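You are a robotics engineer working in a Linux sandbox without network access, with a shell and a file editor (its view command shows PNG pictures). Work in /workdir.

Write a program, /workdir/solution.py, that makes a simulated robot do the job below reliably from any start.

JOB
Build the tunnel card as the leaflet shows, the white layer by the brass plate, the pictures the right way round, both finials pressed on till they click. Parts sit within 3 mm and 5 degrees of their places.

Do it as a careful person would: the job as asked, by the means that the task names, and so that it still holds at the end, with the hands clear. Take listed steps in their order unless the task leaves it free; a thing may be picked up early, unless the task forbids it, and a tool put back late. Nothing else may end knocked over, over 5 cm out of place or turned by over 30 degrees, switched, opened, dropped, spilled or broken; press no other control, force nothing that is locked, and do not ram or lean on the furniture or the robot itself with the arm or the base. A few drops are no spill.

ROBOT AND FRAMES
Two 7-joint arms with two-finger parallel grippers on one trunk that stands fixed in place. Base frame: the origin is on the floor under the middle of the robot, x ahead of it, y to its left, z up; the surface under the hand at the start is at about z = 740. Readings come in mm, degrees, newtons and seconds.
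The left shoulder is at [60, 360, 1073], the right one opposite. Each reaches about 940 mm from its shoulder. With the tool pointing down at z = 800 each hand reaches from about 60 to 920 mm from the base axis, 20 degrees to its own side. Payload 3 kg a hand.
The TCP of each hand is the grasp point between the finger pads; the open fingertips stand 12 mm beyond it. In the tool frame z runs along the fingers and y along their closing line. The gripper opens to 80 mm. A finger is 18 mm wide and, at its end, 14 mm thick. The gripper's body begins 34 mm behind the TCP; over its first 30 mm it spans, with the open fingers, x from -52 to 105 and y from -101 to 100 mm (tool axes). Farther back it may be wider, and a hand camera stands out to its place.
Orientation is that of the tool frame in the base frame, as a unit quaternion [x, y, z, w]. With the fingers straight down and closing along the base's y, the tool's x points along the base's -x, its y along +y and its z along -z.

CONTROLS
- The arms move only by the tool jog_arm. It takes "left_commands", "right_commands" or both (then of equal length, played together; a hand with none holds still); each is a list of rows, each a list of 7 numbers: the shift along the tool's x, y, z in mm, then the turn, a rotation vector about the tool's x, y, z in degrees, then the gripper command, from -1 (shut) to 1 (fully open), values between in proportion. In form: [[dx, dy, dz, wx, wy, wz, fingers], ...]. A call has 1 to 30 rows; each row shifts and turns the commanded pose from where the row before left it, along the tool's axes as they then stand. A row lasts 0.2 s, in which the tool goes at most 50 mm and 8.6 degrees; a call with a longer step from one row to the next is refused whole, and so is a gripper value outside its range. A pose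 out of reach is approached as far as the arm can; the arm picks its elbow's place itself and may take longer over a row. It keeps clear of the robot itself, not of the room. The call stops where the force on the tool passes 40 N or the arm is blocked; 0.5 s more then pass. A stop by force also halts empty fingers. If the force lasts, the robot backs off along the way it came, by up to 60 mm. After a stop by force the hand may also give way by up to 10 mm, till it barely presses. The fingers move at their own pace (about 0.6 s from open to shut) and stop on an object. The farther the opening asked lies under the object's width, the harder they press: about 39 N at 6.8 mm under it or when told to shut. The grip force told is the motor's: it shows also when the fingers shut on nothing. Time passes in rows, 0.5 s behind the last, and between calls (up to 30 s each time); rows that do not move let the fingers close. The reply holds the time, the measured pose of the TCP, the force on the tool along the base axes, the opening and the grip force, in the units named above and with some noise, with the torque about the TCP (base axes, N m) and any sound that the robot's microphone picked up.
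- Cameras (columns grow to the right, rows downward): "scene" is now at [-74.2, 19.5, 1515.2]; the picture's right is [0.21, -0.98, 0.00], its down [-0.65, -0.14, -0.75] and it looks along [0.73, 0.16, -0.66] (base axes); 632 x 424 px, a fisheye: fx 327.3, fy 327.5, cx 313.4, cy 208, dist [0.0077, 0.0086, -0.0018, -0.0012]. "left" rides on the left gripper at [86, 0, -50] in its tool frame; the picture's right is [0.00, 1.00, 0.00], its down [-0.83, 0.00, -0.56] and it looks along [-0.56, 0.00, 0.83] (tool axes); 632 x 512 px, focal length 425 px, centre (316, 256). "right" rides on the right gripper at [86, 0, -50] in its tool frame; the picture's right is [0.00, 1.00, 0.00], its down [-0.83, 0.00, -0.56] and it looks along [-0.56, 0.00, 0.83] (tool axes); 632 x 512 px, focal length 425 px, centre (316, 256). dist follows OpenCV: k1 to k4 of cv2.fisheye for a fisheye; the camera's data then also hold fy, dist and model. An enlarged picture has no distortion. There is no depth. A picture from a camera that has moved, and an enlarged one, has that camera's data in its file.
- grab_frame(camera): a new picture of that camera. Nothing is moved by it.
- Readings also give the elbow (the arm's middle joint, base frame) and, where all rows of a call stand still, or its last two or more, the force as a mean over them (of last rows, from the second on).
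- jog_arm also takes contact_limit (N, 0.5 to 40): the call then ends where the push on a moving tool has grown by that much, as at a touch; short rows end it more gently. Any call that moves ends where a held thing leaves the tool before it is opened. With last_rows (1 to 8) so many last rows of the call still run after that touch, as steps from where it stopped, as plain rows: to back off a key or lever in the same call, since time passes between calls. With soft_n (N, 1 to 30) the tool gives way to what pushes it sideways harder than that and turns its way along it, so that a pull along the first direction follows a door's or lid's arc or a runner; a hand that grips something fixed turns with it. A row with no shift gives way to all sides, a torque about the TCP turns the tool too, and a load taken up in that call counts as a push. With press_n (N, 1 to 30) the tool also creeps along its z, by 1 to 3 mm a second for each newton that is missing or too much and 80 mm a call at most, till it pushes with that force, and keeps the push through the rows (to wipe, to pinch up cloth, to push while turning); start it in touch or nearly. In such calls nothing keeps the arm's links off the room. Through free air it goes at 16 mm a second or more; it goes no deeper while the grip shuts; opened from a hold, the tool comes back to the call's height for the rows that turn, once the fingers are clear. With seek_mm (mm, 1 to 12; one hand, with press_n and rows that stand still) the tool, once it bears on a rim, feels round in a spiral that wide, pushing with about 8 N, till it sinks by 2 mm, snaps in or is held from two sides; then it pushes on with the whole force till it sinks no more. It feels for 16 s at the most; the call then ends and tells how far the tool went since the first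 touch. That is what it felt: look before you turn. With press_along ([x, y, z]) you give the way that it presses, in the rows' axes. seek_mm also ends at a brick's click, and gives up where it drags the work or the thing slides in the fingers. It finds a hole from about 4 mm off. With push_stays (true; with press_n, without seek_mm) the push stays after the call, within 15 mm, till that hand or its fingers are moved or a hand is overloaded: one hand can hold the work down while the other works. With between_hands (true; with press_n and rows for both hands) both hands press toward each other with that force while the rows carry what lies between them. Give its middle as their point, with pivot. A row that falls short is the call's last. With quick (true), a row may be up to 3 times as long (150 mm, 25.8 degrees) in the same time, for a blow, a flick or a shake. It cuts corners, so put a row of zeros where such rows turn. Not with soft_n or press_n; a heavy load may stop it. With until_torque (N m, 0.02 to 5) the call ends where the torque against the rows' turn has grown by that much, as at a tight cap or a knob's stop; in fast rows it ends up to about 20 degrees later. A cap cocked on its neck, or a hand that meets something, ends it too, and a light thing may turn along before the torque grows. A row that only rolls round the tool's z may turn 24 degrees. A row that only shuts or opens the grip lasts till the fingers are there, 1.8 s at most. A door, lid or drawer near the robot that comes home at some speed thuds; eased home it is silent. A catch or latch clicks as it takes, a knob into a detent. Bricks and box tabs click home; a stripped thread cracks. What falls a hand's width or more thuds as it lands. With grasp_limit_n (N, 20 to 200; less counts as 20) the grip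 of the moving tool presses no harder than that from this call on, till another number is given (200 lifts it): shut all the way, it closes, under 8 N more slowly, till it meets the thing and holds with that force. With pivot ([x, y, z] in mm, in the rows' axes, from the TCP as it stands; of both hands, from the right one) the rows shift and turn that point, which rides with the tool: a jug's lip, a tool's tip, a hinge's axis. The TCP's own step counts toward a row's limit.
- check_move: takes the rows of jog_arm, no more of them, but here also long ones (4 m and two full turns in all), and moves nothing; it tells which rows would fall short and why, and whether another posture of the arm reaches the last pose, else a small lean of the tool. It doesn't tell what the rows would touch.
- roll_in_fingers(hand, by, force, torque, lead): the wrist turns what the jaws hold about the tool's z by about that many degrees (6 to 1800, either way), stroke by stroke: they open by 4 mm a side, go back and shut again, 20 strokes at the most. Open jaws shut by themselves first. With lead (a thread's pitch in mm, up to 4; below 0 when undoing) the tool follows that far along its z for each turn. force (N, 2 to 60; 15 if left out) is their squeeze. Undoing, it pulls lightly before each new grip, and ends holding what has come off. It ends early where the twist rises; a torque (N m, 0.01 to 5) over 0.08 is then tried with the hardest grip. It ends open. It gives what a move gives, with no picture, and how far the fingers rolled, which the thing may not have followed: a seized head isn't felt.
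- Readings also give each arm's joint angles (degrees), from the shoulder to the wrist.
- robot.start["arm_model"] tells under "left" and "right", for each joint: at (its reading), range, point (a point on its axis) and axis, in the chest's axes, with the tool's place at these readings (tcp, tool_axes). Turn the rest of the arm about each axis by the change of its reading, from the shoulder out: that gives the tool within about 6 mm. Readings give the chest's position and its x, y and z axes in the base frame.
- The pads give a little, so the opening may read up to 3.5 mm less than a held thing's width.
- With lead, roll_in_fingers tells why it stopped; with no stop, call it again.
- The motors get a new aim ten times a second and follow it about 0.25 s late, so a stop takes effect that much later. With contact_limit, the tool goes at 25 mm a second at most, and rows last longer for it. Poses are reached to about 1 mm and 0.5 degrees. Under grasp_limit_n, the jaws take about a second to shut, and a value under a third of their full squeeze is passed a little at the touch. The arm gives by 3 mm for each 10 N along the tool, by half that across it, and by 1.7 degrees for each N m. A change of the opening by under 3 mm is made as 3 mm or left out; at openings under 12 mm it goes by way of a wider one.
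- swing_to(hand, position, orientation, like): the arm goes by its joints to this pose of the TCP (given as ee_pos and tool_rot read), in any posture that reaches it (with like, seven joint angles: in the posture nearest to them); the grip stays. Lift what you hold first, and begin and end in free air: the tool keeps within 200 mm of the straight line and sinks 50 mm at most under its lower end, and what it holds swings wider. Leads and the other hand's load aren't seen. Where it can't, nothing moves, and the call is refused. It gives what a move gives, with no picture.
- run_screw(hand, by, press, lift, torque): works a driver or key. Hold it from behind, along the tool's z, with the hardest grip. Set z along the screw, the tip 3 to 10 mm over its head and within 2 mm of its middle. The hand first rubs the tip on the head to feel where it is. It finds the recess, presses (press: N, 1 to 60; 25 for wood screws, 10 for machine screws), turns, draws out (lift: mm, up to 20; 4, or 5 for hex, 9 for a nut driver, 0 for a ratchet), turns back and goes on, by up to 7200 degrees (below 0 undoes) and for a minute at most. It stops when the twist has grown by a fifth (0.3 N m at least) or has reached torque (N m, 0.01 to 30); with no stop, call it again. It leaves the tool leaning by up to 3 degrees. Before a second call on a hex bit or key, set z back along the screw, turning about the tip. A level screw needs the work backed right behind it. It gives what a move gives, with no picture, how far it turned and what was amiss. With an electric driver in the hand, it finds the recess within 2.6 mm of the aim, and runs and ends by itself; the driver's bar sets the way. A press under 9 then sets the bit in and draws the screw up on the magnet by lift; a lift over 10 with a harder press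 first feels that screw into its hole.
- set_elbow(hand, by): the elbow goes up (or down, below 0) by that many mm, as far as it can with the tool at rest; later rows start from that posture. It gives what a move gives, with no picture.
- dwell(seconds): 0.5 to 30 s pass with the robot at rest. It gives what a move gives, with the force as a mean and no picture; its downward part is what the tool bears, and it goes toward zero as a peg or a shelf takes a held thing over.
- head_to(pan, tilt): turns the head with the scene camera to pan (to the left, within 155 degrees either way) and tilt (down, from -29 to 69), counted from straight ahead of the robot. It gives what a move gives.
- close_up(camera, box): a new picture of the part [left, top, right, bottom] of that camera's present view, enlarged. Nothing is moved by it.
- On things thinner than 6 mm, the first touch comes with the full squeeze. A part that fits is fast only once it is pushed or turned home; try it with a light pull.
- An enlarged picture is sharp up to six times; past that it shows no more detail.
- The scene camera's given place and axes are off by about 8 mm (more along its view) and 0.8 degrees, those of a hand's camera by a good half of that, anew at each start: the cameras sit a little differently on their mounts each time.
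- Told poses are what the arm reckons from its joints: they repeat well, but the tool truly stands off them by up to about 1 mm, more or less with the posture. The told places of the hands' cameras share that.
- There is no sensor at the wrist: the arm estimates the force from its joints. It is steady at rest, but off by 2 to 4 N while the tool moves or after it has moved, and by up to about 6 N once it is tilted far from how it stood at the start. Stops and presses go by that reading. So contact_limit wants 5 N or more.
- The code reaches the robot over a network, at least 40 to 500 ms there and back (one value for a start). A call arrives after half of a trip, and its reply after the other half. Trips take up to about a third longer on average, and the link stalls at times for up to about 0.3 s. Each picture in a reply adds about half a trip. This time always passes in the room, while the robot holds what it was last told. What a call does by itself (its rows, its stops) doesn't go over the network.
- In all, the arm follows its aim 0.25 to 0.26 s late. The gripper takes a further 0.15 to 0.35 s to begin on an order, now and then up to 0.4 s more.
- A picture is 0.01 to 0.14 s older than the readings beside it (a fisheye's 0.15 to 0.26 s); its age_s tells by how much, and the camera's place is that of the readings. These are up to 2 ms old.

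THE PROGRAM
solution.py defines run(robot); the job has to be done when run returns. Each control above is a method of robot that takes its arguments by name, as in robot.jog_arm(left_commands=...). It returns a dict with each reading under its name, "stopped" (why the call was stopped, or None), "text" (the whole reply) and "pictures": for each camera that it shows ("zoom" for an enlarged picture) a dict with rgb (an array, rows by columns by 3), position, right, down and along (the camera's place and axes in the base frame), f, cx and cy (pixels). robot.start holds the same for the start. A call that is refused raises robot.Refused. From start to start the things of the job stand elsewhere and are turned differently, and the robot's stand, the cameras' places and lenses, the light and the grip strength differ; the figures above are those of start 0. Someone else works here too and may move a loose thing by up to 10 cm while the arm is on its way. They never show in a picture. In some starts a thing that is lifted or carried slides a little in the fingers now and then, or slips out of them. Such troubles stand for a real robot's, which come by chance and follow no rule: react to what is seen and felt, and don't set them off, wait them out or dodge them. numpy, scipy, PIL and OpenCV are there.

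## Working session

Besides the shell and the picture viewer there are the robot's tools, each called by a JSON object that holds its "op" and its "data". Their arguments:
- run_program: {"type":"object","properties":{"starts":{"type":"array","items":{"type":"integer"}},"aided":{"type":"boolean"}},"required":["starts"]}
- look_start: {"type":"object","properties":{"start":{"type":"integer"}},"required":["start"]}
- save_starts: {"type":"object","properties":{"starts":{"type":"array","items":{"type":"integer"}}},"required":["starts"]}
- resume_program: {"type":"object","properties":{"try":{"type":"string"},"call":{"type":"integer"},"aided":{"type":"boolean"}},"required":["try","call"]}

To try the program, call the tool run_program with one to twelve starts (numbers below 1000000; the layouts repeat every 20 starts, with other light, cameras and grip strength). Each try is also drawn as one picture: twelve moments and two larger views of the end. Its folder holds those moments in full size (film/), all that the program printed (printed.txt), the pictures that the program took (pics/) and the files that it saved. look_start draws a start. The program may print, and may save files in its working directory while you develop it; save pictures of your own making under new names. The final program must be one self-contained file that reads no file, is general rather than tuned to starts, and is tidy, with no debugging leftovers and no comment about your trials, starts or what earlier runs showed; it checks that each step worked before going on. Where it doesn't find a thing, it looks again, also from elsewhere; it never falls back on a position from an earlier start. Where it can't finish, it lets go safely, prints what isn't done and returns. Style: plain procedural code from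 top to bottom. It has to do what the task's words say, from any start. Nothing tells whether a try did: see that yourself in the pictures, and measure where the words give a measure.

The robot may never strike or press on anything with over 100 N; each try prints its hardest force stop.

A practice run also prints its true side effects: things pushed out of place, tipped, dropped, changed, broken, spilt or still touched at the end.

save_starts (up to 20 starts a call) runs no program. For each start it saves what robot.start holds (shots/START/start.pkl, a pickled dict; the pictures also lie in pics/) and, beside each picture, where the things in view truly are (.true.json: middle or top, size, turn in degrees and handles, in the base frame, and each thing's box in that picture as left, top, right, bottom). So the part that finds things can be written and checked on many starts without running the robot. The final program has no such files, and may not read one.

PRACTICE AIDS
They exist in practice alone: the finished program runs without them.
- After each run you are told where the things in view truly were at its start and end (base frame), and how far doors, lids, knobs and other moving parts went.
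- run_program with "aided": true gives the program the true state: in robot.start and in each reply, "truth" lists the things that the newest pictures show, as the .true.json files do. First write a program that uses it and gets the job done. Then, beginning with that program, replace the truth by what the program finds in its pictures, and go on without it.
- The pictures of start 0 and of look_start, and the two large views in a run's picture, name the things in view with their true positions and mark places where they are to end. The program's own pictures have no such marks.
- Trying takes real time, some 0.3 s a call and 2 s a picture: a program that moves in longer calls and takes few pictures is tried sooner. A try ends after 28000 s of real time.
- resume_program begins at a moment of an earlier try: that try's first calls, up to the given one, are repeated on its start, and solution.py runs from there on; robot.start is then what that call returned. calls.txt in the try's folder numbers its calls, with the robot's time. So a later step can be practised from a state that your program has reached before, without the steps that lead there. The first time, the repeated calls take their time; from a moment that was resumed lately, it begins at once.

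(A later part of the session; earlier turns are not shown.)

```bash
cd /workdir; for k in 47 41; do echo ==== $k; wc -l runs/014_start$k/log.txt; cut -c1-220 runs/014_start$k/log.txt | head -150; done
```

```text
==== 47
1965 runs/014_start47/log.txt
  take_stock () c 0 t 0.0
  survey () c 0 t 0.0
  cand plinth False [1] | 1.00 vs [ 6.5 -4.4  0.5] tilt 0/0 yaw 14/-165 | 0.50 vs [-106.1 -213.6    1.2] tilt 0/0 yaw 104/-165 | 0.41 vs [-1.4 42.   1.2] tilt 0/0 yaw -179/-165
  cand plinth False [5] | 1.00 vs [-6.   2.4  0.6] tilt 0/0 yaw 15/-165 | 0.70 vs [-109.  -223.9    1. ] tilt 0/0 yaw -80/-165 | 0.62 vs [ 121.8 -200.6    0.9] tilt 0/0 yaw -179/-165
  cand plinth False [2] | 0.93 vs [ 6.2 -0.6  0.4] tilt 0/0 yaw -165/-165 | 0.60 vs [-1.6 44.1  1.2] tilt 0/0 yaw 180/-165 | 0.45 vs [-115.1   26.4    1. ] tilt 0/0 yaw -90/-165
  cand plinth False [6] | 1.00 vs [-5.3  3.8  0.7] tilt 0/0 yaw -165/-165 | 0.69 vs [ 271.1 -196.4    1. ] tilt 0/0 yaw 90/-165 | 0.67 vs [-112.9 -212.4    1.2] tilt 0/0 yaw 101/-165
    v[9] plinth 0.92/[86] d [-10.6  -2.3  -1.4  -0.5  -0.2   0.6] vs [-3.2 -9.2 -0.9] tilt 1/0 yaw 15/-165
    v[10] plinth 0.95/[76] d [-3.7 -4.5  0.8 -0.3 -0.4  0.5] vs [ 4.1 -9.7  1.2] tilt 0/0 yaw 15/-165
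    v[11] plinth 0.87/[76] d [ 0.9  0.9 -2.9  0.1 -0.3  0.5] vs [ 7.2 -3.3 -2.4] tilt 0/0 yaw 15/-165
    v[12] plinth 0.89/[79] d [ 1.8  6.7 -0.8  0.3  0.   0.7] vs [ 6.6  2.6 -0.3] tilt 0/0 yaw 15/-165
    v[13] plinth 0.97/[89] d [ 0.3  7.7 -0.7 -0.1  0.1  0.2] vs [-1.4  5.4  0.3] tilt 0/0 yaw 15/-165
    v[14] plinth 0.97/[93] d [-4.3  6.2 -1.9  0.   0.2  0.2] vs [-5.4  2.8 -0.9] tilt 0/0 yaw 15/-165
    v[15] plinth 0.92/[71] d [-6.5  0.5  0.6  0.2  0.2  0.2] vs [-6.  -3.3  1.6] tilt 0/0 yaw 15/-165
    v[16] plinth 1.00/[83] d [-4.  -3.2 -0.8  0.3  0.1  0.2] vs [-2.7 -6.2  0.2] tilt 0/0 yaw 15/-165
  cand first side False [1, 2, 3, 4, 5, 6, 7, 8] | 0.89 vs [-1.  -1.9 -0. ] tilt 0/0 yaw -80/-80 | 0.83 vs [-1.8 -1.7 -0.3] tilt 0/0 yaw -80/-80 | 0.53 vs [-40.9 -14.7  -0.5] tilt 0/0 yaw -68/-80
  cand second side False [1, 2, 3, 4, 5, 6, 7, 8] | 0.87 vs [-1.8 -1.7 -0.3] tilt 0/0 yaw -80/-80 | 0.52 vs [-402.7  101.2   -0.9] tilt 0/0 yaw -1/-80 | 0.51 vs [-397.7   80.4   -1.7] tilt 0/0 yaw -1/-80
  cand yellow layer False [1, 2, 3, 4, 5, 6, 7, 8] | 0.76 vs [ 1.5 -2.  -0.4] tilt 0/0 yaw -90/-90 | 0.49 vs [ 5.5 36.9 -1.2] tilt 0/0 yaw -97/-90 | 0.47 vs [-20.   -6.7  -0.1] tilt 1/0 yaw -68/-90
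  cand purple layer False [1, 2, 3, 4, 5, 6, 7, 8] | 0.74 vs [ 1.5 -2.2 -1.3] tilt 0/0 yaw -89/-90 | 0.49 vs [ 1.8  8.  -1.4] tilt 0/0 yaw -89/-90 | 0.39 vs [ 32.5 -10.9  -0.4] tilt 1/0 yaw -122/-90
  cand red layer False [1, 2, 3, 4, 5, 6, 7, 8] | 0.74 vs [ 0.7 -0.7 -0.3] tilt 0/0 yaw -89/-90 | 0.61 vs [ 1.6 29.6 -0.7] tilt 1/0 yaw -92/-90 | 0.39 vs [-22.1  -5.    0.5] tilt 1/0 yaw -67/-90
  cand blue layer False [1, 2, 3, 4, 5, 6, 7, 8] | 0.76 vs [ 1.2 -1.4 -0.6] tilt 1/0 yaw -90/-90 | 0.55 vs [ 0.8 23.8 -0.5] tilt 1/0 yaw -90/-90 | 0.53 vs [ -43.  -696.5   -0.2] tilt 1/0 yaw 58/-90
  cand green layer False [1, 2, 3, 4, 5, 6, 7, 8] | 0.68 vs [ 1.3 -1.5 -0.2] tilt 1/2 yaw -90/-90 | 0.49 vs [ 0.6 21.8  0.2] tilt 0/2 yaw -94/-90 | 0.40 vs [121.9  -1.   -0.4] tilt 0/2 yaw -90/-90
  cand white layer False [1, 2, 3, 4, 5, 6, 7, 8] | 0.82 vs [-0.  -1.4  0.1] tilt 2/3 yaw -89/-90 | 0.67 vs [ 213.6 -363.7   -0.6] tilt 3/3 yaw -88/-90 | 0.63 vs [ 194.7 -270.    -0.5] tilt 1/3 yaw -90/-90
  cand top bar False [1, 2, 3, 4, 5, 6, 7, 8] | 0.93 vs [-2.1 -0.4 -0.3] tilt 0/0 yaw 100/-80 | 0.62 vs [  18.5 -126.6    0.2] tilt 0/0 yaw -81/-80 | 0.60 vs [149.1 -82.8   0.1] tilt 0/0 yaw -81/-80
  cand first finial False [1, 2, 3, 4, 5, 6, 7, 8] | 0.93 vs [-1.5 -1.2 -0.3] tilt 0/0 yaw -175/138 | 0.90 vs [-0.9 -0.8 -1.1] tilt 0/0 yaw -98/-80 | 0.78 vs [ -21.3 -258.1   -3.4] tilt 0/0 yaw -107/138
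  cand second finial False [1, 2, 3, 4, 5, 6, 7, 8] | 0.90 vs [-0.9 -0.8 -1.1] tilt 0/0 yaw 172/-80 | 0.69 vs [ -37.  -137.7   -5.3] tilt 180/0 yaw -88/138 | 0.66 vs [  59.  -198.3   -7. ] tilt 0/0 yaw -135/138
  build_in (first side) c 39 t 73.5
    v[17, 18] first side 0.86/[190, 143] d [-1.7  0.9  0.4 -0.1  0.1 -0.2] vs [-0.4 -0.1  0.3] tilt 0/0 yaw -80/-80
    v[17, 18] first side 0.42/[117, 238] d [ 1.8 -0.6  0.3 -0.2 -0.1 -0. ] vs [-0.7 -0.1  0.3] tilt 0/0 yaw 100/-80
    v[17] first side 0.88/[190] d [-0.  0. -0.  0.  0.  0.] vs [-0.4 -0.   0.3] tilt 0/0 yaw -80/-80
    v[18] first side 0.83/[143] d [-0. -0. -0. -0.  0. -0.] vs [-0.4 -0.1  0.3] tilt 0/0 yaw -80/-80
    inspect (first side) -> True
    misfit (first side) -> (180.14 1.09 85.13)
    misfit (first side) -> (180.14 1.09 85.13)
    plan (first side) -> (left [   0.     0.    -6.  -110.4  110.4   29.6] 0)
  take (left first side [   0.     0.    -6.  -110.4  110.4   29.6] 0) c 43 t 110.5
    v[19] first side 0.83/[92] d [ 0.9  0.7 -0.4  0.3 -0.1 -0. ] vs [ 0.7 -0.9 -0.1] tilt 0/0 yaw -80/-80
  put (left first side) c 51 t 128.8
    v[20] plinth 0.91/[22] d [-0.3  1.6  0.3  0.  -0.   0.2] vs [ 0.6 -2.4  1.3] tilt 0/0 yaw -165/-165
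    v[21] plinth 0.95/[64] d [ 0.7 -0.8 -1.3 -0.  -0.1 -0.2] vs [-0.3 -1.8 -0. ] tilt 0/0 yaw -165/-165
    v[20, 21] first side 0.90/[69, 105] d [-0.4 -0.3 -0.1 -0.1  0.3  0.1] vs [ 0.2 -2.1  1.1] tilt 0/0 yaw -165/-165
    v[22] plinth 1.00/[18] d [-0.4  0.3  0.   0.   0.  -0. ] vs [ 1.  -2.6  1.3] tilt 0/0 yaw -165/-165
    v[23] plinth 0.92/[63] d [ 1.2 -1.1 -1.2 -0.  -0.1 -0.2] vs [-0.4 -1.8  0.1] tilt 0/0 yaw -165/-165
    v[22, 23] first side 0.87/[71, 102] d [ 0.2  0.3  0.1  0.1 -0.   0.2] vs [ 0.4 -2.2  0.6] tilt 0/0 yaw -165/-165
    v[24] plinth 1.00/[27] d [ 0.2  0.2  0.   0.  -0.  -0.1] vs [ 0.8 -2.8  1.3] tilt 0/0 yaw -165/-165
    v[25] plinth 0.97/[59] d [ 1.1 -1.2 -1.  -0.  -0.  -0.2] vs [-0.5 -1.9  0.3] tilt 0/0 yaw -165/-165
    v[24, 25] first side 0.83/[69, 85] d [-0.  -0.1  0.1 -0.1 -0.1 -0. ] vs [ 0.4 -2.3  0.3] tilt 0/0 yaw -165/-165
    misfit (first side) -> (0.20 -0.25 0.11)
    misfit (first side) -> (0.20 -0.25 0.11)
    v[26] plinth 0.92/[25] d [ 0.1 -1.   0.1  0.  -0.   0. ] vs [ 0.5 -1.9  1.4] tilt 0/0 yaw -165/-165
    v[27] plinth 0.92/[59] d [ 1.  -0.3 -1.  -0.  -0.  -0.2] vs [-0.6 -1.9  0.4] tilt 0/0 yaw -165/-165
    v[26, 27] first side 0.84/[80, 149] d [ 0.3 -0.2  0.5 -0.3 -0.6 -0.1] vs [-0.4 -1.8  1.1] tilt 1/0 yaw -165/-165
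    misfit (first side) -> (0.83 0.40 0.64)
  build_in (second side) c 65 t 146.7
    v[28, 29] second side 0.86/[101, 149] d [-1.9  1.1  0.6 -0.1  0.  -0.3] vs [-1.   0.4  0.3] tilt 0/0 yaw -80/-80
    v[28, 29] second side 0.46/[101, 246] d [ 2.  -1.   1.8  0.3 -0.3 -0.3] vs [-1.1  0.4  1.5] tilt 0/0 yaw 100/-80
    v[28] second side 0.88/[101] d [ 0.   0.1  0.1 -0.  -0.   0. ] vs [-0.9  0.4  0.4] tilt 0/0 yaw -80/-80
    v[29] second side 0.85/[149] d [-0. -0. -0.  0.  0. -0.] vs [-1.   0.4  0.3] tilt 0/0 yaw -80/-80
    inspect (second side) -> True
    misfit (second side) -> (243.98 0.55 94.94)
    misfit (second side) -> (243.98 0.55 94.94)
    plan (second side) -> (right [   0.     0.    -6.  -127.3  127.3    0. ] 0)
  take (right second side [   0.     0.    -6.  -127.3  127.3    0. ] 0) c 71 t 160.2
    v[30] second side 0.90/[98] d [-0.5  0.5  0.1 -0.  -0.   0.1] vs [-0.6  1.   0.4] tilt 0/0 yaw -80/-80
  put (right second side) c 78 t 172.7
    v[31] plinth+ 1.00/[89] d [ 1.  -0.5 -0.  -0.  -0.  -0.2] vs [-0.6 -1.7  1.4] tilt 0/0 yaw -165/-165
    v[32] plinth+ 0.93/[190] d [-0.6  0.3 -0.5 -0.   0.1  0.2] vs [ 0.  -1.9  0.9] tilt 0/0 yaw -165/-165
    v[31, 32] second side 0.91/[70, 67] d [ 0.7  0.5  0.3  0.4 -0.2 -0.4] vs [-0.8  0.3  1. ] tilt 1/1 yaw 15/15
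    v[33] plinth+ 1.00/[68] d [-0.1  0.1 -0.  -0.  -0.   0. ] vs [-0.5 -1.7  1.4] tilt 0/0 yaw -165/-165
    v[34] plinth+ 0.93/[199] d [-0.5  0.4 -0.6 -0.   0.1  0.2] vs [ 0.1 -1.9  0.8] tilt 0/0 yaw -165/-165
    v[33, 34] second side 0.91/[70, 64] d [ 0.1 -0.1 -0.1  0.  -0.1  0.1] vs [-1.  -0.6  1.7] tilt 0/0 yaw 14/15
    v[35] plinth+ 1.00/[54] d [-0.3 -0.2  0.2 -0.  -0.   0. ] vs [-0.3 -1.5  1.6] tilt 0/0 yaw -165/-165
    v[36] plinth+ 0.93/[187] d [-0.1  0.3 -0.5 -0.   0.1  0.2] vs [-0.1 -1.8  1. ] tilt 0/0 yaw -165/-165
    v[35, 36] second side 0.84/[72, 56] d [-0.2 -0.1 -0.1 -0.1  0.   0. ] vs [-0.9 -0.1  1.4] tilt 0/0 yaw 15/15
    misfit (second side) -> (0.28 0.51 0.33)
    misfit (second side) -> (0.28 0.51 0.33)
    v[37] plinth+ 0.99/[158] d [ 0.2  0.4  0.  -0.   0.   0. ] vs [-0.4 -1.9  1.6] tilt 0/0 yaw -165/-165
    v[38] plinth+ 0.93/[194] d [-0.4  0.1 -0.7 -0.   0.1  0.2] vs [ 0.  -1.8  0.9] tilt 0/0 yaw -165/-165
    v[37, 38] second side 0.89/[100, 90] d [ 0.1 -0.3  0.3  0.1  0.1  0.4] vs [-0.8 -0.3  1.2] tilt 0/0 yaw 15/16
    misfit (second side) -> (0.28 0.30 0.36)
  build_in (yellow layer) c 92 t 190.2
    v[39, 40] yellow layer 0.88/[99, 80] d [-0.8 -1.1  1.6 -0.2  0.2 -0.1] vs [ 0.4 -1.2  1.2] tilt 0/0 yaw -90/-90
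    v[39, 40] yellow layer 0.74/[100, 79] d [ 0.8  1.1  1.5  0.2 -0.2 -0.1] vs [ 0.4 -1.2  1.1] tilt 0/0 yaw 90/-90
    v[39] yellow layer 0.91/[99] d [-0.  0. -0. -0.  0.  0.] vs [ 0.4 -1.2  1.1] tilt 0/0 yaw -90/-90
    v[40] yellow layer 0.91/[80] d [ 0.2 -0.   0.1  0.1 -0.  -0. ] vs [ 0.4 -1.4  1.3] tilt 0/0 yaw -90/-90
    inspect (yellow layer) -> True
    misfit (yellow layer) -> (213.28 -10.48 75.60)
    misfit (yellow layer) -> (213.28 -10.48 75.60)
    plan (yellow layer) -> (left [  0.   0.  -3.   0. 180.   0.] 0)
  take (left yellow layer [  0.   0.  -3.   0. 180.   0.] 0) c 98 t 202.6
    v[41] yellow layer 0.90/[80] d [ 0.4  0.4  0.1 -0.9 -0.1 -0.2] vs [ 0.1 -1.6  1.3] tilt 1/0 yaw -90/-90
  put (left yellow layer) c 105 t 213.5
    v[42] plinth++ 0.89/[219] d [ 0.3  0.6 -0.1  0.   0.   0.1] vs [-0.5 -2.5  1.5] tilt 0/0 yaw -165/-165
    v[43] plinth++ 0.93/[206] d [-1.4 -1.4 -0.5 -0.  -0.1 -0.1] vs [ 0.4 -0.8  1. ] tilt 0/0 yaw -165/-165
    v[42, 43] yellow layer 0.93/[58, 62] d [0.3 1.1 0.5 0.2 0.4 0.5] vs [-1.2 -1.1  0.6] tilt 0/0 yaw -165/-165
    v[44] plinth++ 0.90/[241] d [ 0.1  0.2 -0.   0.   0.   0.1] vs [-0.6 -2.8  1.5] tilt 0/0 yaw -165/-165
    v[45] plinth++ 0.90/[175] d [-1.5 -1.6 -0.4 -0.  -0.1 -0.2] vs [ 0.4 -0.9  1. ] tilt 0/0 yaw -165/-165
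    v[44, 45] yellow layer 0.90/[59, 62] d [-0.2  0.3  0.2  0.1  0.1 -0.1] vs [-0.5 -2.1  0.5] tilt 1/0 yaw -165/-165
    v[46] plinth++ 0.63/[204] d [ 0.2 -0.6  0.2  0.   0.   0.1] vs [-0.9 -2.3  1.7] tilt 0/0 yaw -165/-165
Setback: the card does not look as it should
  audit () c 114 t 229.0
    v[47, 48, 49] plinth++ 0.89/[242, 278, 283] d [-0.5 -1.5 -0.2  0.  -0.  -0.3] vs [-0.5 -1.3  1.2] tilt 0/0 yaw -165/-165
    v[47] plinth++ 0.97/[242] d [-0.3  0.  -0.7 -0.  -0.1  0.1] vs [-0.2 -1.2  0.6] tilt 0/0 yaw -165/-165
    v[48] plinth++ 0.95/[278] d [-0.6 -0.5 -0.6  0.  -0.1  0.1] vs [-0.1 -0.7  0.7] tilt 0/0 yaw -165/-165
    v[49] plinth++ 0.94/[281] d [ 0.1  0.3 -0.8 -0.1 -0.1 -0. ] vs [-0.5 -1.5  0.4] tilt 0/0 yaw -165/-165
    v[47, 48, 49] first side 0.97/[120, 137, 138] d [ 0.2 -0.  -0.1  0.   0.1  0.1] vs [ 0.  -0.8  0.4] tilt 0/0 yaw -165/-165
    misfit (first side) -> (0.16 -0.08 0.17)
    v[47, 48, 49] second side 0.97/[83, 86, 88] d [ 0.1 -0.1  0.3 -0.   0.1 -0.3] vs [-1.1  0.2  0.7] tilt 0/0 yaw 14/15
    misfit (second side) -> (0.15 0.26 0.33)
  build_in (yellow layer) c 121 t 246.8
  put (left yellow layer) c 121 t 246.8
    v[50] plinth++ 0.87/[227] d [ 0.5  1.4 -0.  -0.   0.   0.3] vs [-0.6 -2.8  1.2] tilt 0/0 yaw -165/-165
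    v[51] plinth++ 0.95/[188] d [-1.3 -1.3 -0.4 -0.  -0.1 -0.2] vs [ 0.3 -1.2  0.8] tilt 0/0 yaw -165/-165
    v[50, 51] yellow layer 0.85/[59, 55] d [-0.6 -0.1  0.4  0.2  0.2  0.4] vs [-1.  -1.7  0.9] tilt 0/0 yaw -166/-165
    v[52] plinth++ 0.84/[237] d [-0.2 -0.2  0.   0.   0.   0. ] vs [-0.5 -2.6  1.2] tilt 0/0 yaw -165/-165
    v[53] plinth++ 0.94/[170] d [-1.2 -1.2 -0.3 -0.  -0.1 -0.2] vs [ 0.3 -1.1  0.9] tilt 0/0 yaw -165/-165
    v[52, 53] yellow layer 0.89/[60, 55] d [ 0.3 -0.   0.  -0.1 -0.2 -0. ] vs [-1.4 -1.6 -0.1] tilt 0/1 yaw -165/-165
    v[54] plinth++ 0.74/[205] d [ 0.3 -0.1  0.3  0.   0.1 -0.1] vs [-0.8 -2.6  1.5] tilt 0/0 yaw -165/-165
    v[55] plinth++ 0.90/[135] d [-1.5 -0.6 -0.1 -0.  -0.1 -0.2] vs [ 0.5 -1.6  1.5] tilt 0/0 yaw -165/-165
    v[54, 55] yellow layer 0.85/[41, 31] d [-0.7  0.1 -0.3 -0.1 -0.6 -0.2] vs [-1.4 -2.   0.4] tilt 1/0 yaw -165/-165
    misfit (yellow layer) -> (0.55 16.83 0.71)
    misfit (yellow layer) -> (0.55 16.83 0.71)
    v[56] plinth++ 0.84/[270] d [-0.6  0.3 -0.   0.   0.   0. ] vs [-0.1 -2.7  1.5] tilt 0/0 yaw -165/-165
    v[57] plinth++ 0.94/[223] d [-1.1 -1.6 -0.9 -0.  -0.2 -0.2] vs [ 0.5 -0.8  0.6] tilt 0/0 yaw -165/-165
    v[56, 57] yellow layer 0.99/[59, 53] d [-0.1  0.3  0.3  0.1 -0.1  0. ] vs [-0.8 -1.8  0.8] tilt 0/0 yaw -165/-165
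    misfit (yellow layer) -> (0.39 0.31 0.15)
  build_in (purple layer) c 137 t 276.4
    v[58, 59] purple layer 0.77/[138, 133] d [-0.8 -1.3  1.  -1.4 -0.1 -1. ] vs [ 0.2 -1.5 -0.3] tilt 1/0 yaw -90/-90
    v[58, 59] purple layer 0.54/[136, 135] d [ 0.8  0.9  1.7  0.   0.1 -0.9] vs [ 0.7 -1.4  0.5] tilt 0/0 yaw 90/-90
    v[58] purple layer 0.79/[138] d [ 0.   0.1  0.2 -0.   0.  -0.1] vs [ 0.3 -1.5 -0.1] tilt 1/0 yaw -90/-90
    v[59] purple layer 0.80/[133] d [-0.  -0.1 -0.1 -0.  -0.   0. ] vs [ 0.1 -1.5 -0.3] tilt 1/0 yaw -90/-90
    inspect (purple layer) -> True
    misfit (purple layer) -> (200.86 -12.17 75.23)
    misfit (purple layer) -> (200.86 -12.17 75.23)
    plan (purple layer) -> (left [   0.    0.   -3. -180.    0.    0.] 0)
  take (left purple layer [   0.    0.   -3. -180.    0.    0.] 0) c 142 t 288.9
    v[60] purple layer 0.85/[81] d [-0.7 -2.   0.1  1.7 -0.  -0.4] vs [-0.6 -0.8 -0.1] tilt 0/0 yaw -90/-90
  put (left purple layer) c 149 t 301.0
    v[61] plinth+++ 0.85/[238] d [-1.1 -0.6 -0.1 -0.  -0.  -0.1] vs [ 0.7 -1.8  1.4] tilt 0/0 yaw -165/-165
    v[62] plinth+++ 0.95/[206] d [-0.1 -1.5 -0.5  0.  -0.1 -0.3] vs [ 0.4 -0.3  0.9] tilt 0/0 yaw -166/-165
    v[61, 62] purple layer 0.83/[57, 82] d [-0.6  0.5 -0.5  0.1  0.4  0.9] vs [ 0.5 -0.5 -0.1] tilt 1/0 yaw -166/-165
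    v[63] plinth+++ 0.82/[277] d [-0.1 -0.2 -0.1 -0.  -0.   0. ] vs [ 0.8 -1.5  1.3] tilt 0/0 yaw -165/-165
    v[64] plinth+++ 0.92/[178] d [ 0.1 -1.3 -0.4  0.  -0.1 -0.3] vs [ 0.4 -0.3  0.9] tilt 0/0 yaw -166/-165
    v[63, 64] purple layer 0.86/[59, 84] d [-0.4  0.4 -0.  -0.   0.1 -0.1] vs [0.  0.1 0.3] tilt 0/0 yaw -165/-165
    v[65] plinth+++ 0.64/[230] d [-0.6 -0.1  0.3  0.  -0.1  0.2] vs [ 1.3 -1.3  1.6] tilt 0/0 yaw -165/-165
Setback: the card does not look as it should
  audit () c 158 t 316.1
    v[66, 67, 68] plinth+++ 0.86/[313, 391, 313] d [ 0.6 -1.   0.  -0.  -0.   0. ] vs [-0.  -0.7  1.4] tilt 0/0 yaw -165/-165
    v[66] plinth+++ 0.90/[313] d [ 0.1  0.  -0.8 -0.  -0.1  0.1] vs [-0.2 -0.7  0.6] tilt 0/0 yaw -165/-165
    v[67] plinth+++ 0.94/[390] d [-0.2 -0.2 -0.2  0.1 -0.  -0.1] vs [ 0.  -0.5  1.2] tilt 0/0 yaw -165/-165
    v[68] plinth+++ 0.93/[313] d [ 0.5  0.2 -0.3 -0.  -0.1  0.1] vs [-0.5 -1.   1.1] tilt 0/0 yaw -165/-165
==== 41
652 runs/014_start41/log.txt
  take_stock () c 0 t 0.0
  survey () c 0 t 0.0
  cand plinth False [1] | 1.00 vs [-2.9  8.5  0.8] tilt 0/0 yaw -144/36 | 0.70 vs [-16.1  26.5   1.5] tilt 0/0 yaw -145/36 | 0.69 vs [ -9.  -20.    1.9] tilt 0/0 yaw -55/36
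  cand plinth False [5] | 0.84 vs [-3.4 -3.7  0.7] tilt 0/0 yaw 36/36 | 0.72 vs [  -1.6 -197.1    0.7] tilt 0/0 yaw -90/36 | 0.67 vs [ 147.6 -223.6    1. ] tilt 0/0 yaw -180/36
  cand plinth False [2] | 0.99 vs [-4.1  7.5  0.6] tilt 0/0 yaw -144/36 | 0.49 vs [-84.3 211.3   1.1] tilt 0/0 yaw 4/36 | 0.46 vs [-38.1   0.3   1.1] tilt 0/0 yaw 4/36
  cand plinth False [6] | 0.87 vs [-1.2 -1.8  0.7] tilt 0/0 yaw 35/36 | 0.75 vs [  -9.8 -184.2    1. ] tilt 0/0 yaw -91/36 | 0.55 vs [ 161.8 -204.     0.9] tilt 0/0 yaw -8/36
    v[9] plinth 0.99/[80] d [-5.2 11.1  0.7  0.2  0.2  0.1] vs [7.9 2.5 1.5] tilt 0/0 yaw -144/36
    v[10] plinth 1.00/[77] d [-5.2  5.6 -0.5  0.2  0.2  0.1] vs [4.6 7.  0.3] tilt 0/0 yaw -144/36
    v[11] plinth 1.00/[78] d [1.5 1.  0.9 0.1 0.1 0. ] vs [-3.4  6.9  1.7] tilt 0/0 yaw -144/36
    v[12] plinth 1.00/[79] d [ 7.4  2.4  0.3 -0.2 -0.1  0.1] vs [-7.5  2.3  1.1] tilt 0/0 yaw -144/36
    v[13] plinth 0.98/[81] d [ 0.6  0.4 -4.4  0.2  0.1 -0.7] vs [ 0.1 -0.3 -3.4] tilt 0/0 yaw -145/36
    v[14] plinth 0.92/[87] d [-0.4  0.8 -4.5 -0.1  0.1 -0.5] vs [ 1.1 -0.  -3.5] tilt 0/0 yaw -145/36
    v[15] plinth 0.90/[69] d [ 0.5  0.4 -3.9 -0.  -0.2 -0.6] vs [ 0.2 -0.2 -2.9] tilt 0/0 yaw -145/36
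    v[16] plinth 0.97/[78] d [-0.2 -0.4 -4.9 -0.1 -0.2 -0.7] vs [ 0.2  0.8 -3.9] tilt 0/0 yaw -145/36
  cand first side False [1, 2, 3, 4, 5, 6, 7, 8] | 0.82 vs [ 1.  -3.6 -1.5] tilt 0/0 yaw -90/-90 | 0.71 vs [-1.4 -3.9  0. ] tilt 0/0 yaw -91/-90 | 0.55 vs [42.1 -6.7 -0.8] tilt 0/0 yaw -105/-90
  cand second side False [1, 2, 3, 4, 5, 6, 7, 8] | 0.76 vs [-1.4 -3.9 -0. ] tilt 0/0 yaw -91/-90 | 0.59 vs [41.8 -6.4 -0.7] tilt 0/0 yaw -105/-90 | 0.55 vs [-481.6   98.8    0.2] tilt 0/0 yaw 2/-90
  cand yellow layer False [1, 2, 3, 4, 5, 6, 7, 8] | 0.77 vs [ 0.3 -0.8 -0.5] tilt 0/0 yaw -85/-85 | 0.55 vs [-24.5 -40.2  -0.5] tilt 0/0 yaw 65/-85 | 0.50 vs [ -0.3 -44.5   0.5] tilt 2/0 yaw -89/-85
  cand purple layer False [1, 2, 3, 4, 5, 6, 7, 8] | 0.78 vs [ 3.4 -0.7 -3. ] tilt 0/0 yaw -85/-85 | 0.45 vs [-29.7   5.9   0.6] tilt 1/0 yaw -119/-85 | 0.45 vs [ 59.6 -56.8   0.6] tilt 3/0 yaw 172/-85
  cand red layer False [1, 2, 3, 4, 5, 6, 7, 8] | 0.73 vs [ 0.2 -0.5 -0.2] tilt 0/0 yaw -85/-85 | 0.62 vs [  1.2 -18.3   1.2] tilt 0/0 yaw -85/-85 | 0.45 vs [ 0.4 65.2  0. ] tilt 1/0 yaw 77/-85
  cand blue layer False [1, 2, 3, 4, 5, 6, 7, 8] | 0.78 vs [ 1.4 -0.4 -1.3] tilt 0/0 yaw -85/-85 | 0.51 vs [  3.6 -27.2  -0.7] tilt 0/0 yaw -85/-85 | 0.50 vs [-3.3 51.3  0.6] tilt 1/0 yaw -88/-85
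  cand green layer False [1, 2, 3, 4, 5, 6, 7, 8] | 0.75 vs [ 0.7 -0.2 -1. ] tilt 2/2 yaw -85/-85 | 0.61 vs [  1.5 -13.4  -0.4] tilt 2/2 yaw -85/-85 | 0.38 vs [-25.6 -11.   -0.5] tilt 0/2 yaw -55/-85
  cand white layer False [1, 2, 3, 4, 5, 6, 7, 8] | 0.88 vs [ 0.9 -0.3 -1.1] tilt 3/3 yaw -85/-85 | 0.70 vs [ 192.1 -428.2   -0.1] tilt 1/3 yaw -97/-85 | 0.69 vs [ 168.9 -430.8    0.4] tilt 0/3 yaw -108/-85
  cand top bar False [1, 2, 3, 4, 5, 6, 7, 8] | 0.77 vs [-1.1 -2.5 -0.9] tilt 0/0 yaw 89/-90 | 0.59 vs [  -0.7 -130.5    0.1] tilt 0/0 yaw -90/-90 | 0.48 vs [ 63.  -43.3   1. ] tilt 0/0 yaw -1/-90
  cand first finial False [1, 2, 3, 4, 5, 6, 7, 8] | 0.85 vs [-0.6 -3.1 -2.3] tilt 0/0 yaw 169/-90 | 0.80 vs [-4.  -1.8  2. ] tilt 0/0 yaw -177/47 | 0.78 vs [ -86.2 -178.4    5.5] tilt 0/0 yaw -164/47
  cand second finial False [1, 2, 3, 4, 5, 6, 7, 8] | 0.84 vs [-3.9 -1.8  1.9] tilt 0/0 yaw 165/47 | 0.78 vs [ -86.  -178.     5.6] tilt 0/0 yaw 175/47 | 0.72 vs [ -69.9 -183.1    8.9] tilt 180/0 yaw 158/47
  build_in (first side) c 39 t 77.2
    v[17, 18] first side 0.84/[200, 140] d [-3.3 -1.2  3.4 -0.  -0.  -0.1] vs [-0.2 -0.2  2. ] tilt 0/0 yaw -91/-90
    v[17, 18] first side 0.41/[121, 231] d [ 3.3  1.2  3.5 -0.2  0.  -0. ] vs [-0.3 -0.3  2. ] tilt 0/0 yaw 90/-90
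    v[17] first side 0.93/[200] d [-0.1 -0.2 -0.2  0.  -0.   0. ] vs [-0.4 -0.2  1.8] tilt 0/0 yaw -91/-90
    v[18] first side 0.83/[140] d [ 0.2  0.2 -0.1 -0.  -0.  -0. ] vs [-0.1 -0.4  1.9] tilt 0/0 yaw -91/-90
    inspect (first side) -> True
    misfit (first side) -> (224.55 2.75 125.67)
    misfit (first side) -> (224.55 2.75 125.67)
    plan (first side) -> (right [   0.     0.    -6.  -127.3  127.3    0. ] 0)
  take (right first side [   0.     0.    -6.  -127.3  127.3    0. ] 0) c 43 t 114.7
    v[19] first side 0.77/[95] d [-0.8  0.6 -0.1 -0.1 -0.   0.2] vs [0.3 0.5 1.9] tilt 0/0 yaw -90/-90
  put (right first side) c 50 t 128.1
    v[20] plinth 0.85/[54] d [-0.4 -0.2  0.3  0.  -0.   0. ] vs [-0.2  0.1  1.3] tilt 0/0 yaw 35/36
    v[21] plinth 1.00/[66] d [ 0.4 -0.2 -0.3  0.  -0.   0.6] vs [0.2 0.2 1. ] tilt 0/0 yaw 36/36
    v[20, 21] first side 0.82/[69, 106] d [ 1.4  0.7  1.9  0.5 -0.8  0.1] vs [-1.  -0.4  0.5] tilt 1/0 yaw 34/35
    v[22] plinth 0.94/[51] d [-0.1  0.2  0.2 -0.  -0.  -0. ] vs [-0.4  0.2  1.5] tilt 0/0 yaw 35/36
    v[23] plinth 0.98/[64] d [ 0.6 -0.3 -0.3  0.   0.   0.7] vs [0.2 0.3 1.2] tilt 0/0 yaw 36/36
    v[22, 23] first side 0.86/[73, 110] d [-0.8 -0.3 -1.4  0.   0.7  0.2] vs [-1.3  0.1  1.5] tilt 1/0 yaw 35/36
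    v[24] plinth 1.00/[42] d [-0.1  0.   0.2  0.  -0.   0. ] vs [-0.5  0.2  1.7] tilt 0/0 yaw 35/36
    v[25] plinth 1.00/[61] d [ 0.7 -0.3 -0.5  0.  -0.   0.7] vs [0.2 0.3 1.1] tilt 0/0 yaw 36/36
    v[24, 25] first side 0.89/[72, 105] d [-0.1  0.2 -0.2 -0.2  0.1  0. ] vs [-1.   0.1  1.8] tilt 0/0 yaw 35/36
    misfit (first side) -> (0.59 0.91 0.28)
    misfit (first side) -> (0.59 0.91 0.28)
    v[26] plinth 0.99/[82] d [-0.2 -0.7 -0.  -0.   0.   0. ] vs [-0.3 -0.5  1.7] tilt 0/0 yaw 35/36
    v[27] plinth 0.98/[63] d [ 1.   0.3 -0.7 -0.  -0.   0.6] vs [0.3 0.3 1. ] tilt 0/0 yaw 36/36
    v[26, 27] first side 0.88/[101, 158] d [-0.  -0.2  0.3 -0.  -0.   0.3] vs [-0.8 -0.5  1.3] tilt 0/0 yaw 35/36
    misfit (first side) -> (0.47 0.36 0.30)
  build_in (second side) c 64 t 148.8
    v[28, 29] second side 0.75/[189, 146] d [-3.6  1.   1.7 -0.2 -0.1 -0. ] vs [-0.3 -0.3  1.7] tilt 0/0 yaw -91/-90
    v[28, 29] second side 0.35/[118, 242] d [ 3.4  0.7  1.2 -1.  -0.   0.8] vs [-2.1 -0.5  1.2] tilt 1/0 yaw 90/-90
    v[28] second side 0.84/[189] d [-0.1 -0.2 -0.2 -0.  -0.   0. ] vs [-0.5 -0.3  1.4] tilt 0/0 yaw -91/-90
    v[29] second side 0.75/[146] d [ 0.1  0.1 -0.   0.  -0.  -0. ] vs [-0.2 -0.4  1.6] tilt 0/0 yaw -91/-90
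    inspect (second side) -> True
    misfit (second side) -> (283.79 1.74 54.31)
    misfit (second side) -> (283.79 1.74 54.31)
    plan (second side) -> (right [   0.     0.    -6.  -127.3  127.3    0. ] 0)
  take (right second side [   0.     0.    -6.  -127.3  127.3    0. ] 0) c 69 t 162.0
    v[30] second side 0.83/[95] d [-0.9  0.5 -0.   0.  -0.   0.1] vs [0.3 0.5 1.6] tilt 0/0 yaw -91/-90
  put (right second side) c 76 t 174.8
Setback: the second side does not sit in the fingers
  audit () c 79 t 184.6
    v[31, 32, 33] plinth+ 0.59/[178, 189, 239] d [ 0.5  0.4 -0.1 -0.   0.  -0. ] vs [-0.1  0.1  1.5] tilt 0/0 yaw 35/36
    v[31, 32, 33] plinth 0.81/[66, 81, 66] d [ 0.3 -0.1 -1.   0.   0.  -0. ] vs [-0.  -0.4  0.6] tilt 0/0 yaw 35/36
    v[31] plinth+ 0.73/[178] d [ 0.   0.4  0.4 -0.1  0.1 -0.2] vs [-0.3 -0.1  1. ] tilt 0/0 yaw 35/36
    v[32] plinth+ 0.87/[189] d [ 0.1  0.3  0.5 -0.   0.1  0.2] vs [-0.1 -0.2  1.1] tilt 0/0 yaw 35/36
    v[33] plinth+ 0.72/[239] d [ 0.9 -0.2  0.2 -0.   0.1 -0. ] vs [ 0.8 -0.   0.9] tilt 0/0 yaw 35/36
    v[31, 32, 33] first side 0.84/[112, 108, 173] d [ 0.   0.1  0.4 -0.1  0.   0.4] vs [-0.5 -0.8  0.3] tilt 0/0 yaw 35/36
    misfit (first side) -> (0.12 0.41 0.42)
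  build_in (second side) c 86 t 201.3
  survey () c 86 t 201.3
  cand second side False [34, 35, 36, 37, 38, 39, 40, 41] | 0.88 vs [ 1.5 -1.3 -1.5] tilt 0/0 yaw -145/-144 | 0.56 vs [ 20.6 -38.8  -0.6] tilt 0/0 yaw 35/-144 | 0.53 vs [ -84.3 -378.2    0.8] tilt 0/0 yaw -2/36
  cand second side True [34, 35, 36, 37, 38, 39, 40, 41] | 0.89 vs [ 1.8 -1.1 -1.7] tilt 1/0 yaw -145/-144 | 0.62 vs [ 223.9 -357.1   16.9] tilt 90/0 yaw 94/-144 | 0.59 vs [-266.6    8.8  -20.8] tilt 87/0 yaw 179/36
    v[42, 43] second side 0.89/[230, 198] d [ 1.  -2.   3.2  0.3 -0.6 -0.2] vs [-0.2 -0.1  1.5] tilt 0/0 yaw -145/-144
    v[42, 43] second side 0.48/[132, 117] d [-0.7  1.8  1.9  0.   0.4 -0.1] vs [ 0.1 -0.1  0.2] tilt 0/0 yaw 35/-144
    v[42] second side 0.88/[230] d [-0.1 -0.1 -0.1  0.  -0.  -0. ] vs [-0.2 -0.   1.4] tilt 0/0 yaw -145/-144
    v[43] second side 0.92/[198] d [-0.   0.1 -0.  -0.   0.   0. ] vs [-0.2 -0.2  1.5] tilt 0/0 yaw -145/-144
    inspect (second side) -> True
    misfit (second side) -> (1.13 1.57 0.09)
    misfit (second side) -> (1.13 1.57 0.09)
  build_in (yellow layer) c 110 t 268.0
    v[44, 45] yellow layer 0.94/[92, 84] d [-0.1 -0.2  0.2 -0.1  0.  -0.1] vs [ 0.1 -0.7 -0.3] tilt 0/0 yaw -85/-85
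    v[44, 45] yellow layer 0.73/[90, 86] d [ 0.2  0.3  0.1  0.2 -0.  -0. ] vs [ 0.  -0.7 -0.4] tilt 0/0 yaw 95/-85
    v[44] yellow layer 0.95/[92] d [ 0.   0.   0.2 -0.  -0.  -0. ] vs [ 0.1 -0.7 -0.2] tilt 0/0 yaw -85/-85
    v[45] yellow layer 0.99/[84] d [ 0.  -0.1  0.1  0.   0.   0.1] vs [-0.  -0.7 -0.3] tilt 0/0 yaw -85/-85
    inspect (yellow layer) -> True
    misfit (yellow layer) -> (171.96 -11.04 120.28)
    misfit (yellow layer) -> (171.96 -11.04 120.28)
    plan (yellow layer) -> (left [  0.   0.  -3.   0. 180.   0.] 0)
  take (left yellow layer [  0.   0.  -3.   0. 180.   0.] 0) c 115 t 281.3
    v[46] yellow layer 0.87/[79] d [ 0.1 -0.1 -0.   2.4 -0.   0. ] vs [ 1.8 -0.7 -0.3] tilt 2/0 yaw -85/-85
  put (left yellow layer) c 122 t 296.0
    v[47] plinth++ 0.90/[209] d [ 0.8  0.5  0.  -0.   0.   0.4] vs [0.3 0.5 0.6] tilt 0/0 yaw 36/36
    v[48] plinth++ 0.90/[226] d [-1.  -0.5 -1.1  0.   0.1 -0.4] vs [-0.2 -0.5 -0.5] tilt 0/0 yaw 35/36
    v[47, 48] yellow layer 0.84/[58, 64] d [-0.8 -1.9  5.  -1.6  0.3 -0.3] vs [ 1.1 -0.9  0.4] tilt 2/0 yaw 35/35
    v[49] plinth++ 0.85/[220] d [-0.1 -0.2  0.1 -0.   0.  -0. ] vs [0.3 0.3 0.7] tilt 0/0 yaw 35/36
    v[50] plinth++ 0.90/[228] d [-0.9 -0.4 -1.   0.   0.1 -0.4] vs [-0.2 -0.6 -0.3] tilt 0/0 yaw 35/36
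    v[49, 50] yellow layer 0.81/[56, 65] d [ 0.4 -0.1 -0.  -0.  -0.1  0. ] vs [ 0.8 -1.2  0.6] tilt 0/2 yaw 36/36
    v[51] plinth++ 0.80/[203] d [-0.1  0.8  0.3 -0.1  0.  -0. ] vs [-0.2  0.8  1. ] tilt 0/0 yaw 35/36
    v[52] plinth++ 0.85/[252] d [-1.2 -1.6 -0.4  0.   0.1 -0.4] vs [-0.3 -1.2  0.6] tilt 0/0 yaw 35/36
    v[51, 52] yellow layer 0.81/[13, 41] d [ 1.2 -0.3 -1.2  0.  -0.4  0. ] vs [ 0.2 -2.7  2.2] tilt 1/1 yaw 36/35
    misfit (yellow layer) -> (2.19 13.25 0.71)
    misfit (yellow layer) -> (2.19 13.25 0.71)
    v[53] plinth++ 0.96/[258] d [-0.1 -0.6  0.2 -0.  -0.   0.2] vs [-0.   0.3  1.2] tilt 0/0 yaw 36/36
    v[54] plinth++ 0.87/[278] d [-1.  -0.9 -1.1  0.   0.1 -0.7] vs [-0.4 -1.   0.1] tilt 0/0 yaw 35/36
    v[53, 54] yellow layer 0.93/[64, 52] d [ 0.3 -0.4  0.4  0.4  0.3  0.2] vs [-0.4  0.4  0.4] tilt 0/0 yaw 36/36
    misfit (yellow layer) -> (0.61 0.25 0.52)
  build_in (purple layer) c 136 t 318.8
    v[55, 56] purple layer 0.84/[147, 153] d [-0.8 -0.1  2.3 -1.1 -0.   0.2] vs [ 0.2  0.1 -0.7] tilt 1/0 yaw -85/-85
    v[55, 56] purple layer 0.66/[147, 154] d [ 0.8 -0.   3.1  0.2  0.1  0.3] vs [0.3 0.2 0.1] tilt 0/0 yaw 95/-85
    v[55] purple layer 0.88/[147] d [-0.1 -0.1  0.2 -0.   0.  -0. ] vs [ 0.1  0.2 -0.6] tilt 1/0 yaw -85/-85
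    v[56] purple layer 0.84/[153] d [ 0.1 -0.1  0.1 -0.  -0.   0. ] vs [ 0.1  0.  -0.6] tilt 1/0 yaw -85/-85
    inspect (purple layer) -> True
    misfit (purple layer) -> (246.38 -11.64 120.60)
    misfit (purple layer) -> (246.38 -11.64 120.60)
    plan (purple layer) -> (left [  0.   0.  -3.   0. 180.   0.] 0)
  take (left purple layer [  0.   0.  -3.   0. 180.   0.] 0) c 141 t 331.0
    v[57] purple layer 0.92/[85] d [ 0.3 -0.6 -0.2  0.9  0.  -0.1] vs [ 0.2 -0.1 -0.9] tilt 0/0 yaw -85/-85
  put (left purple layer) c 148 t 345.4
    v[58] plinth+++ 0.97/[208] d [-0.3  0.2  0.  -0.  -0.   0. ] vs [-0.4  0.3  1.2] tilt 0/0 yaw 36/36
    v[59] plinth+++ 0.89/[256] d [-0.2 -1.5 -1.3  0.   0.1 -0.7] vs [ 0.3 -1.  -0.1] tilt 0/0 yaw 35/36
    v[58, 59] purple layer 0.71/[51, 76] d [ 0.1  0.4 -1.1 -0.1 -0.1 -0.9] vs [ 0.  -0.4  0.4] tilt 0/0 yaw 36/36
    v[60] plinth+++ 0.96/[224] d [ 0.  -0.3  0.  -0.   0.  -0. ] vs [-0.2  0.   1.2] tilt 0/0 yaw 36/36
    v[61] plinth+++ 0.92/[235] d [-0.2 -1.3 -1.2  0.   0.1 -0.7] vs [ 0.4 -1.1  0. ] tilt 0/0 yaw 35/36
    v[60, 61] purple layer 0.75/[51, 76] d [-0.  -0.2  0.5  0.2  0.4  0.1] vs [-0.  -0.1 -0.6] tilt 1/1 yaw 36/35
    v[62] plinth+++ 0.96/[226] d [ 0.1  0.1  0.1 -0.   0.   0. ] vs [-0.2  0.2  1.3] tilt 0/0 yaw 36/36
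    v[63] plinth+++ 0.93/[238] d [-0.3 -1.4 -1.3  0.   0.1 -0.7] vs [ 0.4 -1.2  0.1] tilt 0/0 yaw 35/36
    v[62, 63] purple layer 0.78/[51, 78] d [ 0.   0.1  0.1  0.1  0.1 -0. ] vs [-0.6  0.4  0.2] tilt 0/0 yaw 36/35
    v[64] plinth+++ 0.88/[236] d [ 0.1 -0.3  0.2 -0.   0.  -0.1] vs [0.  0.  1.5] tilt 0/0 yaw 36/36
    v[65] plinth+++ 0.88/[240] d [-0.5 -1.6 -1.2  0.   0.1 -0.6] vs [ 0.5 -1.6  0.3] tilt 0/0 yaw 35/36
    v[64, 65] purple layer 0.82/[35, 37] d [-0.5 -0.2  0.2 -0.3  0.   0.1] vs [ 0.2 -0.5 -0.3] tilt 0/0 yaw 36/35
    misfit (purple layer) -> (0.63 18.22 0.32)
    misfit (purple layer) -> (0.63 18.22 0.32)
    v[66] plinth+++ 0.97/[307] d [-0.4 -0.1 -0.1  0.   0.   0. ] vs [-0.2 -0.3  1.4] tilt 0/0 yaw 36/36
    v[67] plinth+++ 0.90/[302] d [-0.1 -1.4 -1.4  0.   0.1 -0.8] vs [ 0.5 -1.5  0. ] tilt 0/0 yaw 35/36
    v[66, 67] purple layer 0.85/[67, 70] d [-0.1  0.1  0.1  1.8  0.1 -0.1] vs [-1.1  0.3  0.6] tilt 2/0 yaw 36/35
    misfit (purple layer) -> (0.39 0.22 1.82)
  build_in (red layer) c 165 t 370.1
    v[68, 69] red layer 0.85/[149, 88] d [ 0.5  2.9  0.3 -0.1 -0.1  0.1] vs [0.1 0.2 0. ] tilt 0/0 yaw -85/-85
    v[68, 69] red layer 0.81/[144, 92] d [-0.6 -2.9  0.3  0.1  0.1  0.1] vs [0.1 0.2 0.1] tilt 0/0 yaw 95/-85
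    v[68] red layer 0.83/[149] d [-0. -0.  0. -0. -0.  0.] vs [0.1 0.2 0. ] tilt 0/0 yaw -85/-85
    v[69] red layer 0.92/[88] d [ 0. -0. -0.  0.  0. -0.] vs [0.1 0.2 0. ] tilt 0/0 yaw -85/-85
    inspect (red layer) -> True
    misfit (red layer) -> (193.34 -10.92 120.55)
    misfit (red layer) -> (193.34 -10.92 120.55)
    plan (red layer) -> (left [  0.   0.  -3.   0. 180.   0.] 0)
```

```bash
cd /workdir; for k in 12 41 47 50; do echo ==== $k; grep -E "Setback|heard|stopped|build_in" runs/014_start$k/log.txt | cut -c1-130 | head -48 | awk '{printf "%s |", $0} END {print ""}' | sed 's/  */ /g'; done
```

```text
==== 12
 build_in (first side) c 39 t 72.3 | build_in (second side) c 64 t 137.2 | build_in (yellow layer) c 90 t 179.2 | build_in (purple layer) c 116 t 226.1 | [stopped] stopped in row 5 (left hand): the held thing left the tool; the commanded pose is now the measured one t 249.9 c 128 |Setback: the left arm stopped: stopped in row 5 (left hand): the held thing left the tool; the commanded pose is now the measured | build_in (purple layer) c 135 t 266.8 |Setback: the purple layer does not sit in the fingers as it should | build_in (purple layer) c 148 t 306.0 |Setback: the purple layer does not sit in the fingers as it should | build_in (purple layer) c 160 t 339.4 |Setback: the purple layer does not sit in the fingers as it should | build_in (purple layer) c 172 t 372.8 |Setback: the purple layer does not sit in the fingers as it should | build_in (purple layer) c 184 t 407.6 |Setback: the purple layer does not sit in the fingers as it should |
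==== 41
 build_in (first side) c 39 t 77.2 | build_in (second side) c 64 t 148.8 |Setback: the second side does not sit in the fingers | build_in (second side) c 86 t 201.3 | build_in (yellow layer) c 110 t 268.0 | build_in (purple layer) c 136 t 318.8 | build_in (red layer) c 165 t 370.1 | build_in (blue layer) c 191 t 416.1 | build_in (green layer) c 220 t 464.3 | build_in (white layer) c 246 t 511.7 | build_in (top bar) c 272 t 560.9 | [stopped] stopped in row 4 (right hand): the held thing left the tool; the commanded pose is now the measured one t 590.9 c 28 |Setback: the right arm stopped: stopped in row 4 (right hand): the held thing left the tool; the commanded pose is now the measure | build_in (top bar) c 292 t 604.3 | build_in (first finial) c 337 t 699.9 | [heard] heard: snap c 358 | build_in (second finial) c 364 t 744.6 | [stopped] stopped in row 6 (right hand): the force on the tool changed by as much as was asked; the commanded pose now lies on |Setback: the right arm stopped: stopped in row 6 (right hand): the force on the tool changed by as much as was asked; the commande | build_in (red layer) c 380 t 780.9 | [stopped] stopped in row 3 (right hand): the force on the tool changed by as much as was asked; the commanded pose now lies on |Setback: the right arm stopped: stopped in row 3 (right hand): the force on the tool changed by as much as was asked; the commande | build_in (purple layer) c 395 t 812.6 | [stopped] stopped in row 3 (right hand): the force on the tool changed by as much as was asked; the commanded pose now lies on |Setback: the right arm stopped: stopped in row 3 (right hand): the force on the tool changed by as much as was asked; the commande | build_in (purple layer) c 411 t 852.7 | [stopped] stopped in row 2 (right hand): the force on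 the tool changed by as much as was asked; the commanded pose now lies on |Setback: the right arm stopped: stopped in row 2 (right hand): the force on the tool changed by as much as was asked; the commande | build_in (first side) c 427 t 891.7 | build_in (purple layer) c 431 t 902.0 | build_in (red layer) c 435 t 909.5 |Setback: the red layer was not found | build_in (red layer) c 466 t 983.3 |Setback: the red layer was not found | build_in (red layer) c 492 t 1052.1 |Setback: the red layer was not found | build_in (red layer) c 518 t 1120.7 |Setback: the red layer was not found | build_in (red layer) c 549 t 1202.1 |Setback: the red layer was not found | build_in (red layer) c 575 t 1267.0 |Setback: the red layer was not found |
==== 47
 build_in (first side) c 39 t 73.5 | build_in (second side) c 65 t 146.7 | build_in (yellow layer) c 92 t 190.2 |Setback: the card does not look as it should | build_in (yellow layer) c 121 t 246.8 | build_in (purple layer) c 137 t 276.4 |Setback: the card does not look as it should | build_in (purple layer) c 165 t 333.4 | build_in (red layer) c 181 t 362.0 | build_in (blue layer) c 207 t 403.3 | build_in (green layer) c 233 t 448.4 | build_in (white layer) c 280 t 546.2 | build_in (top bar) c 306 t 594.4 | build_in (first finial) c 332 t 640.5 | [stopped] stopped in row 5 (right hand): the force on the tool changed by as much as was asked; the commanded pose now lies on |Setback: the right arm stopped: stopped in row 5 (right hand): the force on the tool changed by as much as was asked; the commande | build_in (yellow layer) c 349 t 675.2 | build_in (first finial) c 354 t 689.3 | [stopped] stopped in row 5 (right hand): the force on the tool changed by as much as was asked; the commanded pose now lies on |Setback: the right arm stopped: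 stopped in row 5 (right hand): the force on the tool changed by as much as was asked; the commande | build_in (first finial) c 370 t 724.7 | [heard] heard: snap c 392 | build_in (second finial) c 398 t 778.4 | [stopped] stopped in row 5 (right hand): the held thing left the tool; the commanded pose is now the measured one t 806.6 c 41 |Setback: the right arm stopped: stopped in row 5 (right hand): the held thing left the tool; the commanded pose is now the measure | build_in (second finial) c 419 t 826.9 | [heard] heard: snap c 459 | build_in (yellow layer) c 473 t 938.9 | build_in (yellow layer) c 486 t 972.8 | build_in (yellow layer) c 506 t 1021.5 | build_in (yellow layer) c 518 t 1054.2 | build_in (yellow layer) c 531 t 1087.5 | build_in (yellow layer) c 544 t 1120.7 | build_in (yellow layer) c 556 t 1152.8 | build_in (blue layer) c 562 t 1169.7 |Setback: the blue layer is not where it was | build_in (blue layer) c 576 t 1201.3 | [stopped] stopped in row 7 (left hand): the force on the tool changed by as much as was asked; the commanded pose now lies on |Setback: the blue layer does not go home | build_in (blue layer) c 594 t 1238.1 | build_in (yellow layer) c 604 t 1259.1 | build_in (yellow layer) c 624 t 1306.9 | build_in (yellow layer) c 637 t 1340.2 | build_in (yellow layer) c 649 t 1371.9 | build_in (yellow layer) c 661 t 1403.7 | build_in (yellow layer) c 674 t 1437.7 | build_in (yellow layer) c 686 t 1469.0 | build_in (yellow layer) c 698 t 1500.6 |
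==== 50
 build_in (first side) c 38 t 72.0 | build_in (second side) c 63 t 137.9 | build_in (yellow layer) c 90 t 183.2 | build_in (purple layer) c 119 t 227.0 | build_in (red layer) c 148 t 273.6 | build_in (blue layer) c 174 t 314.9 | build_in (green layer) c 200 t 357.3 | build_in (white layer) c 229 t 403.8 | build_in (top bar) c 255 t 445.2 | [stopped] stopped in row 7 (right hand): the held thing left the tool; the commanded pose is now the measured one t 474.7 c 26 |Setback: the right arm stopped: stopped in row 7 (right hand): the held thing left the tool; the commanded pose is now the measure | build_in (top bar) c 278 t 495.8 | build_in (first finial) c 322 t 581.8 | [heard] heard: snap c 343 | build_in (second finial) c 349 t 630.2 |Setback: the second finial did not click | build_in (second finial) c 385 t 700.6 | [heard] heard: snap c 393 |
```

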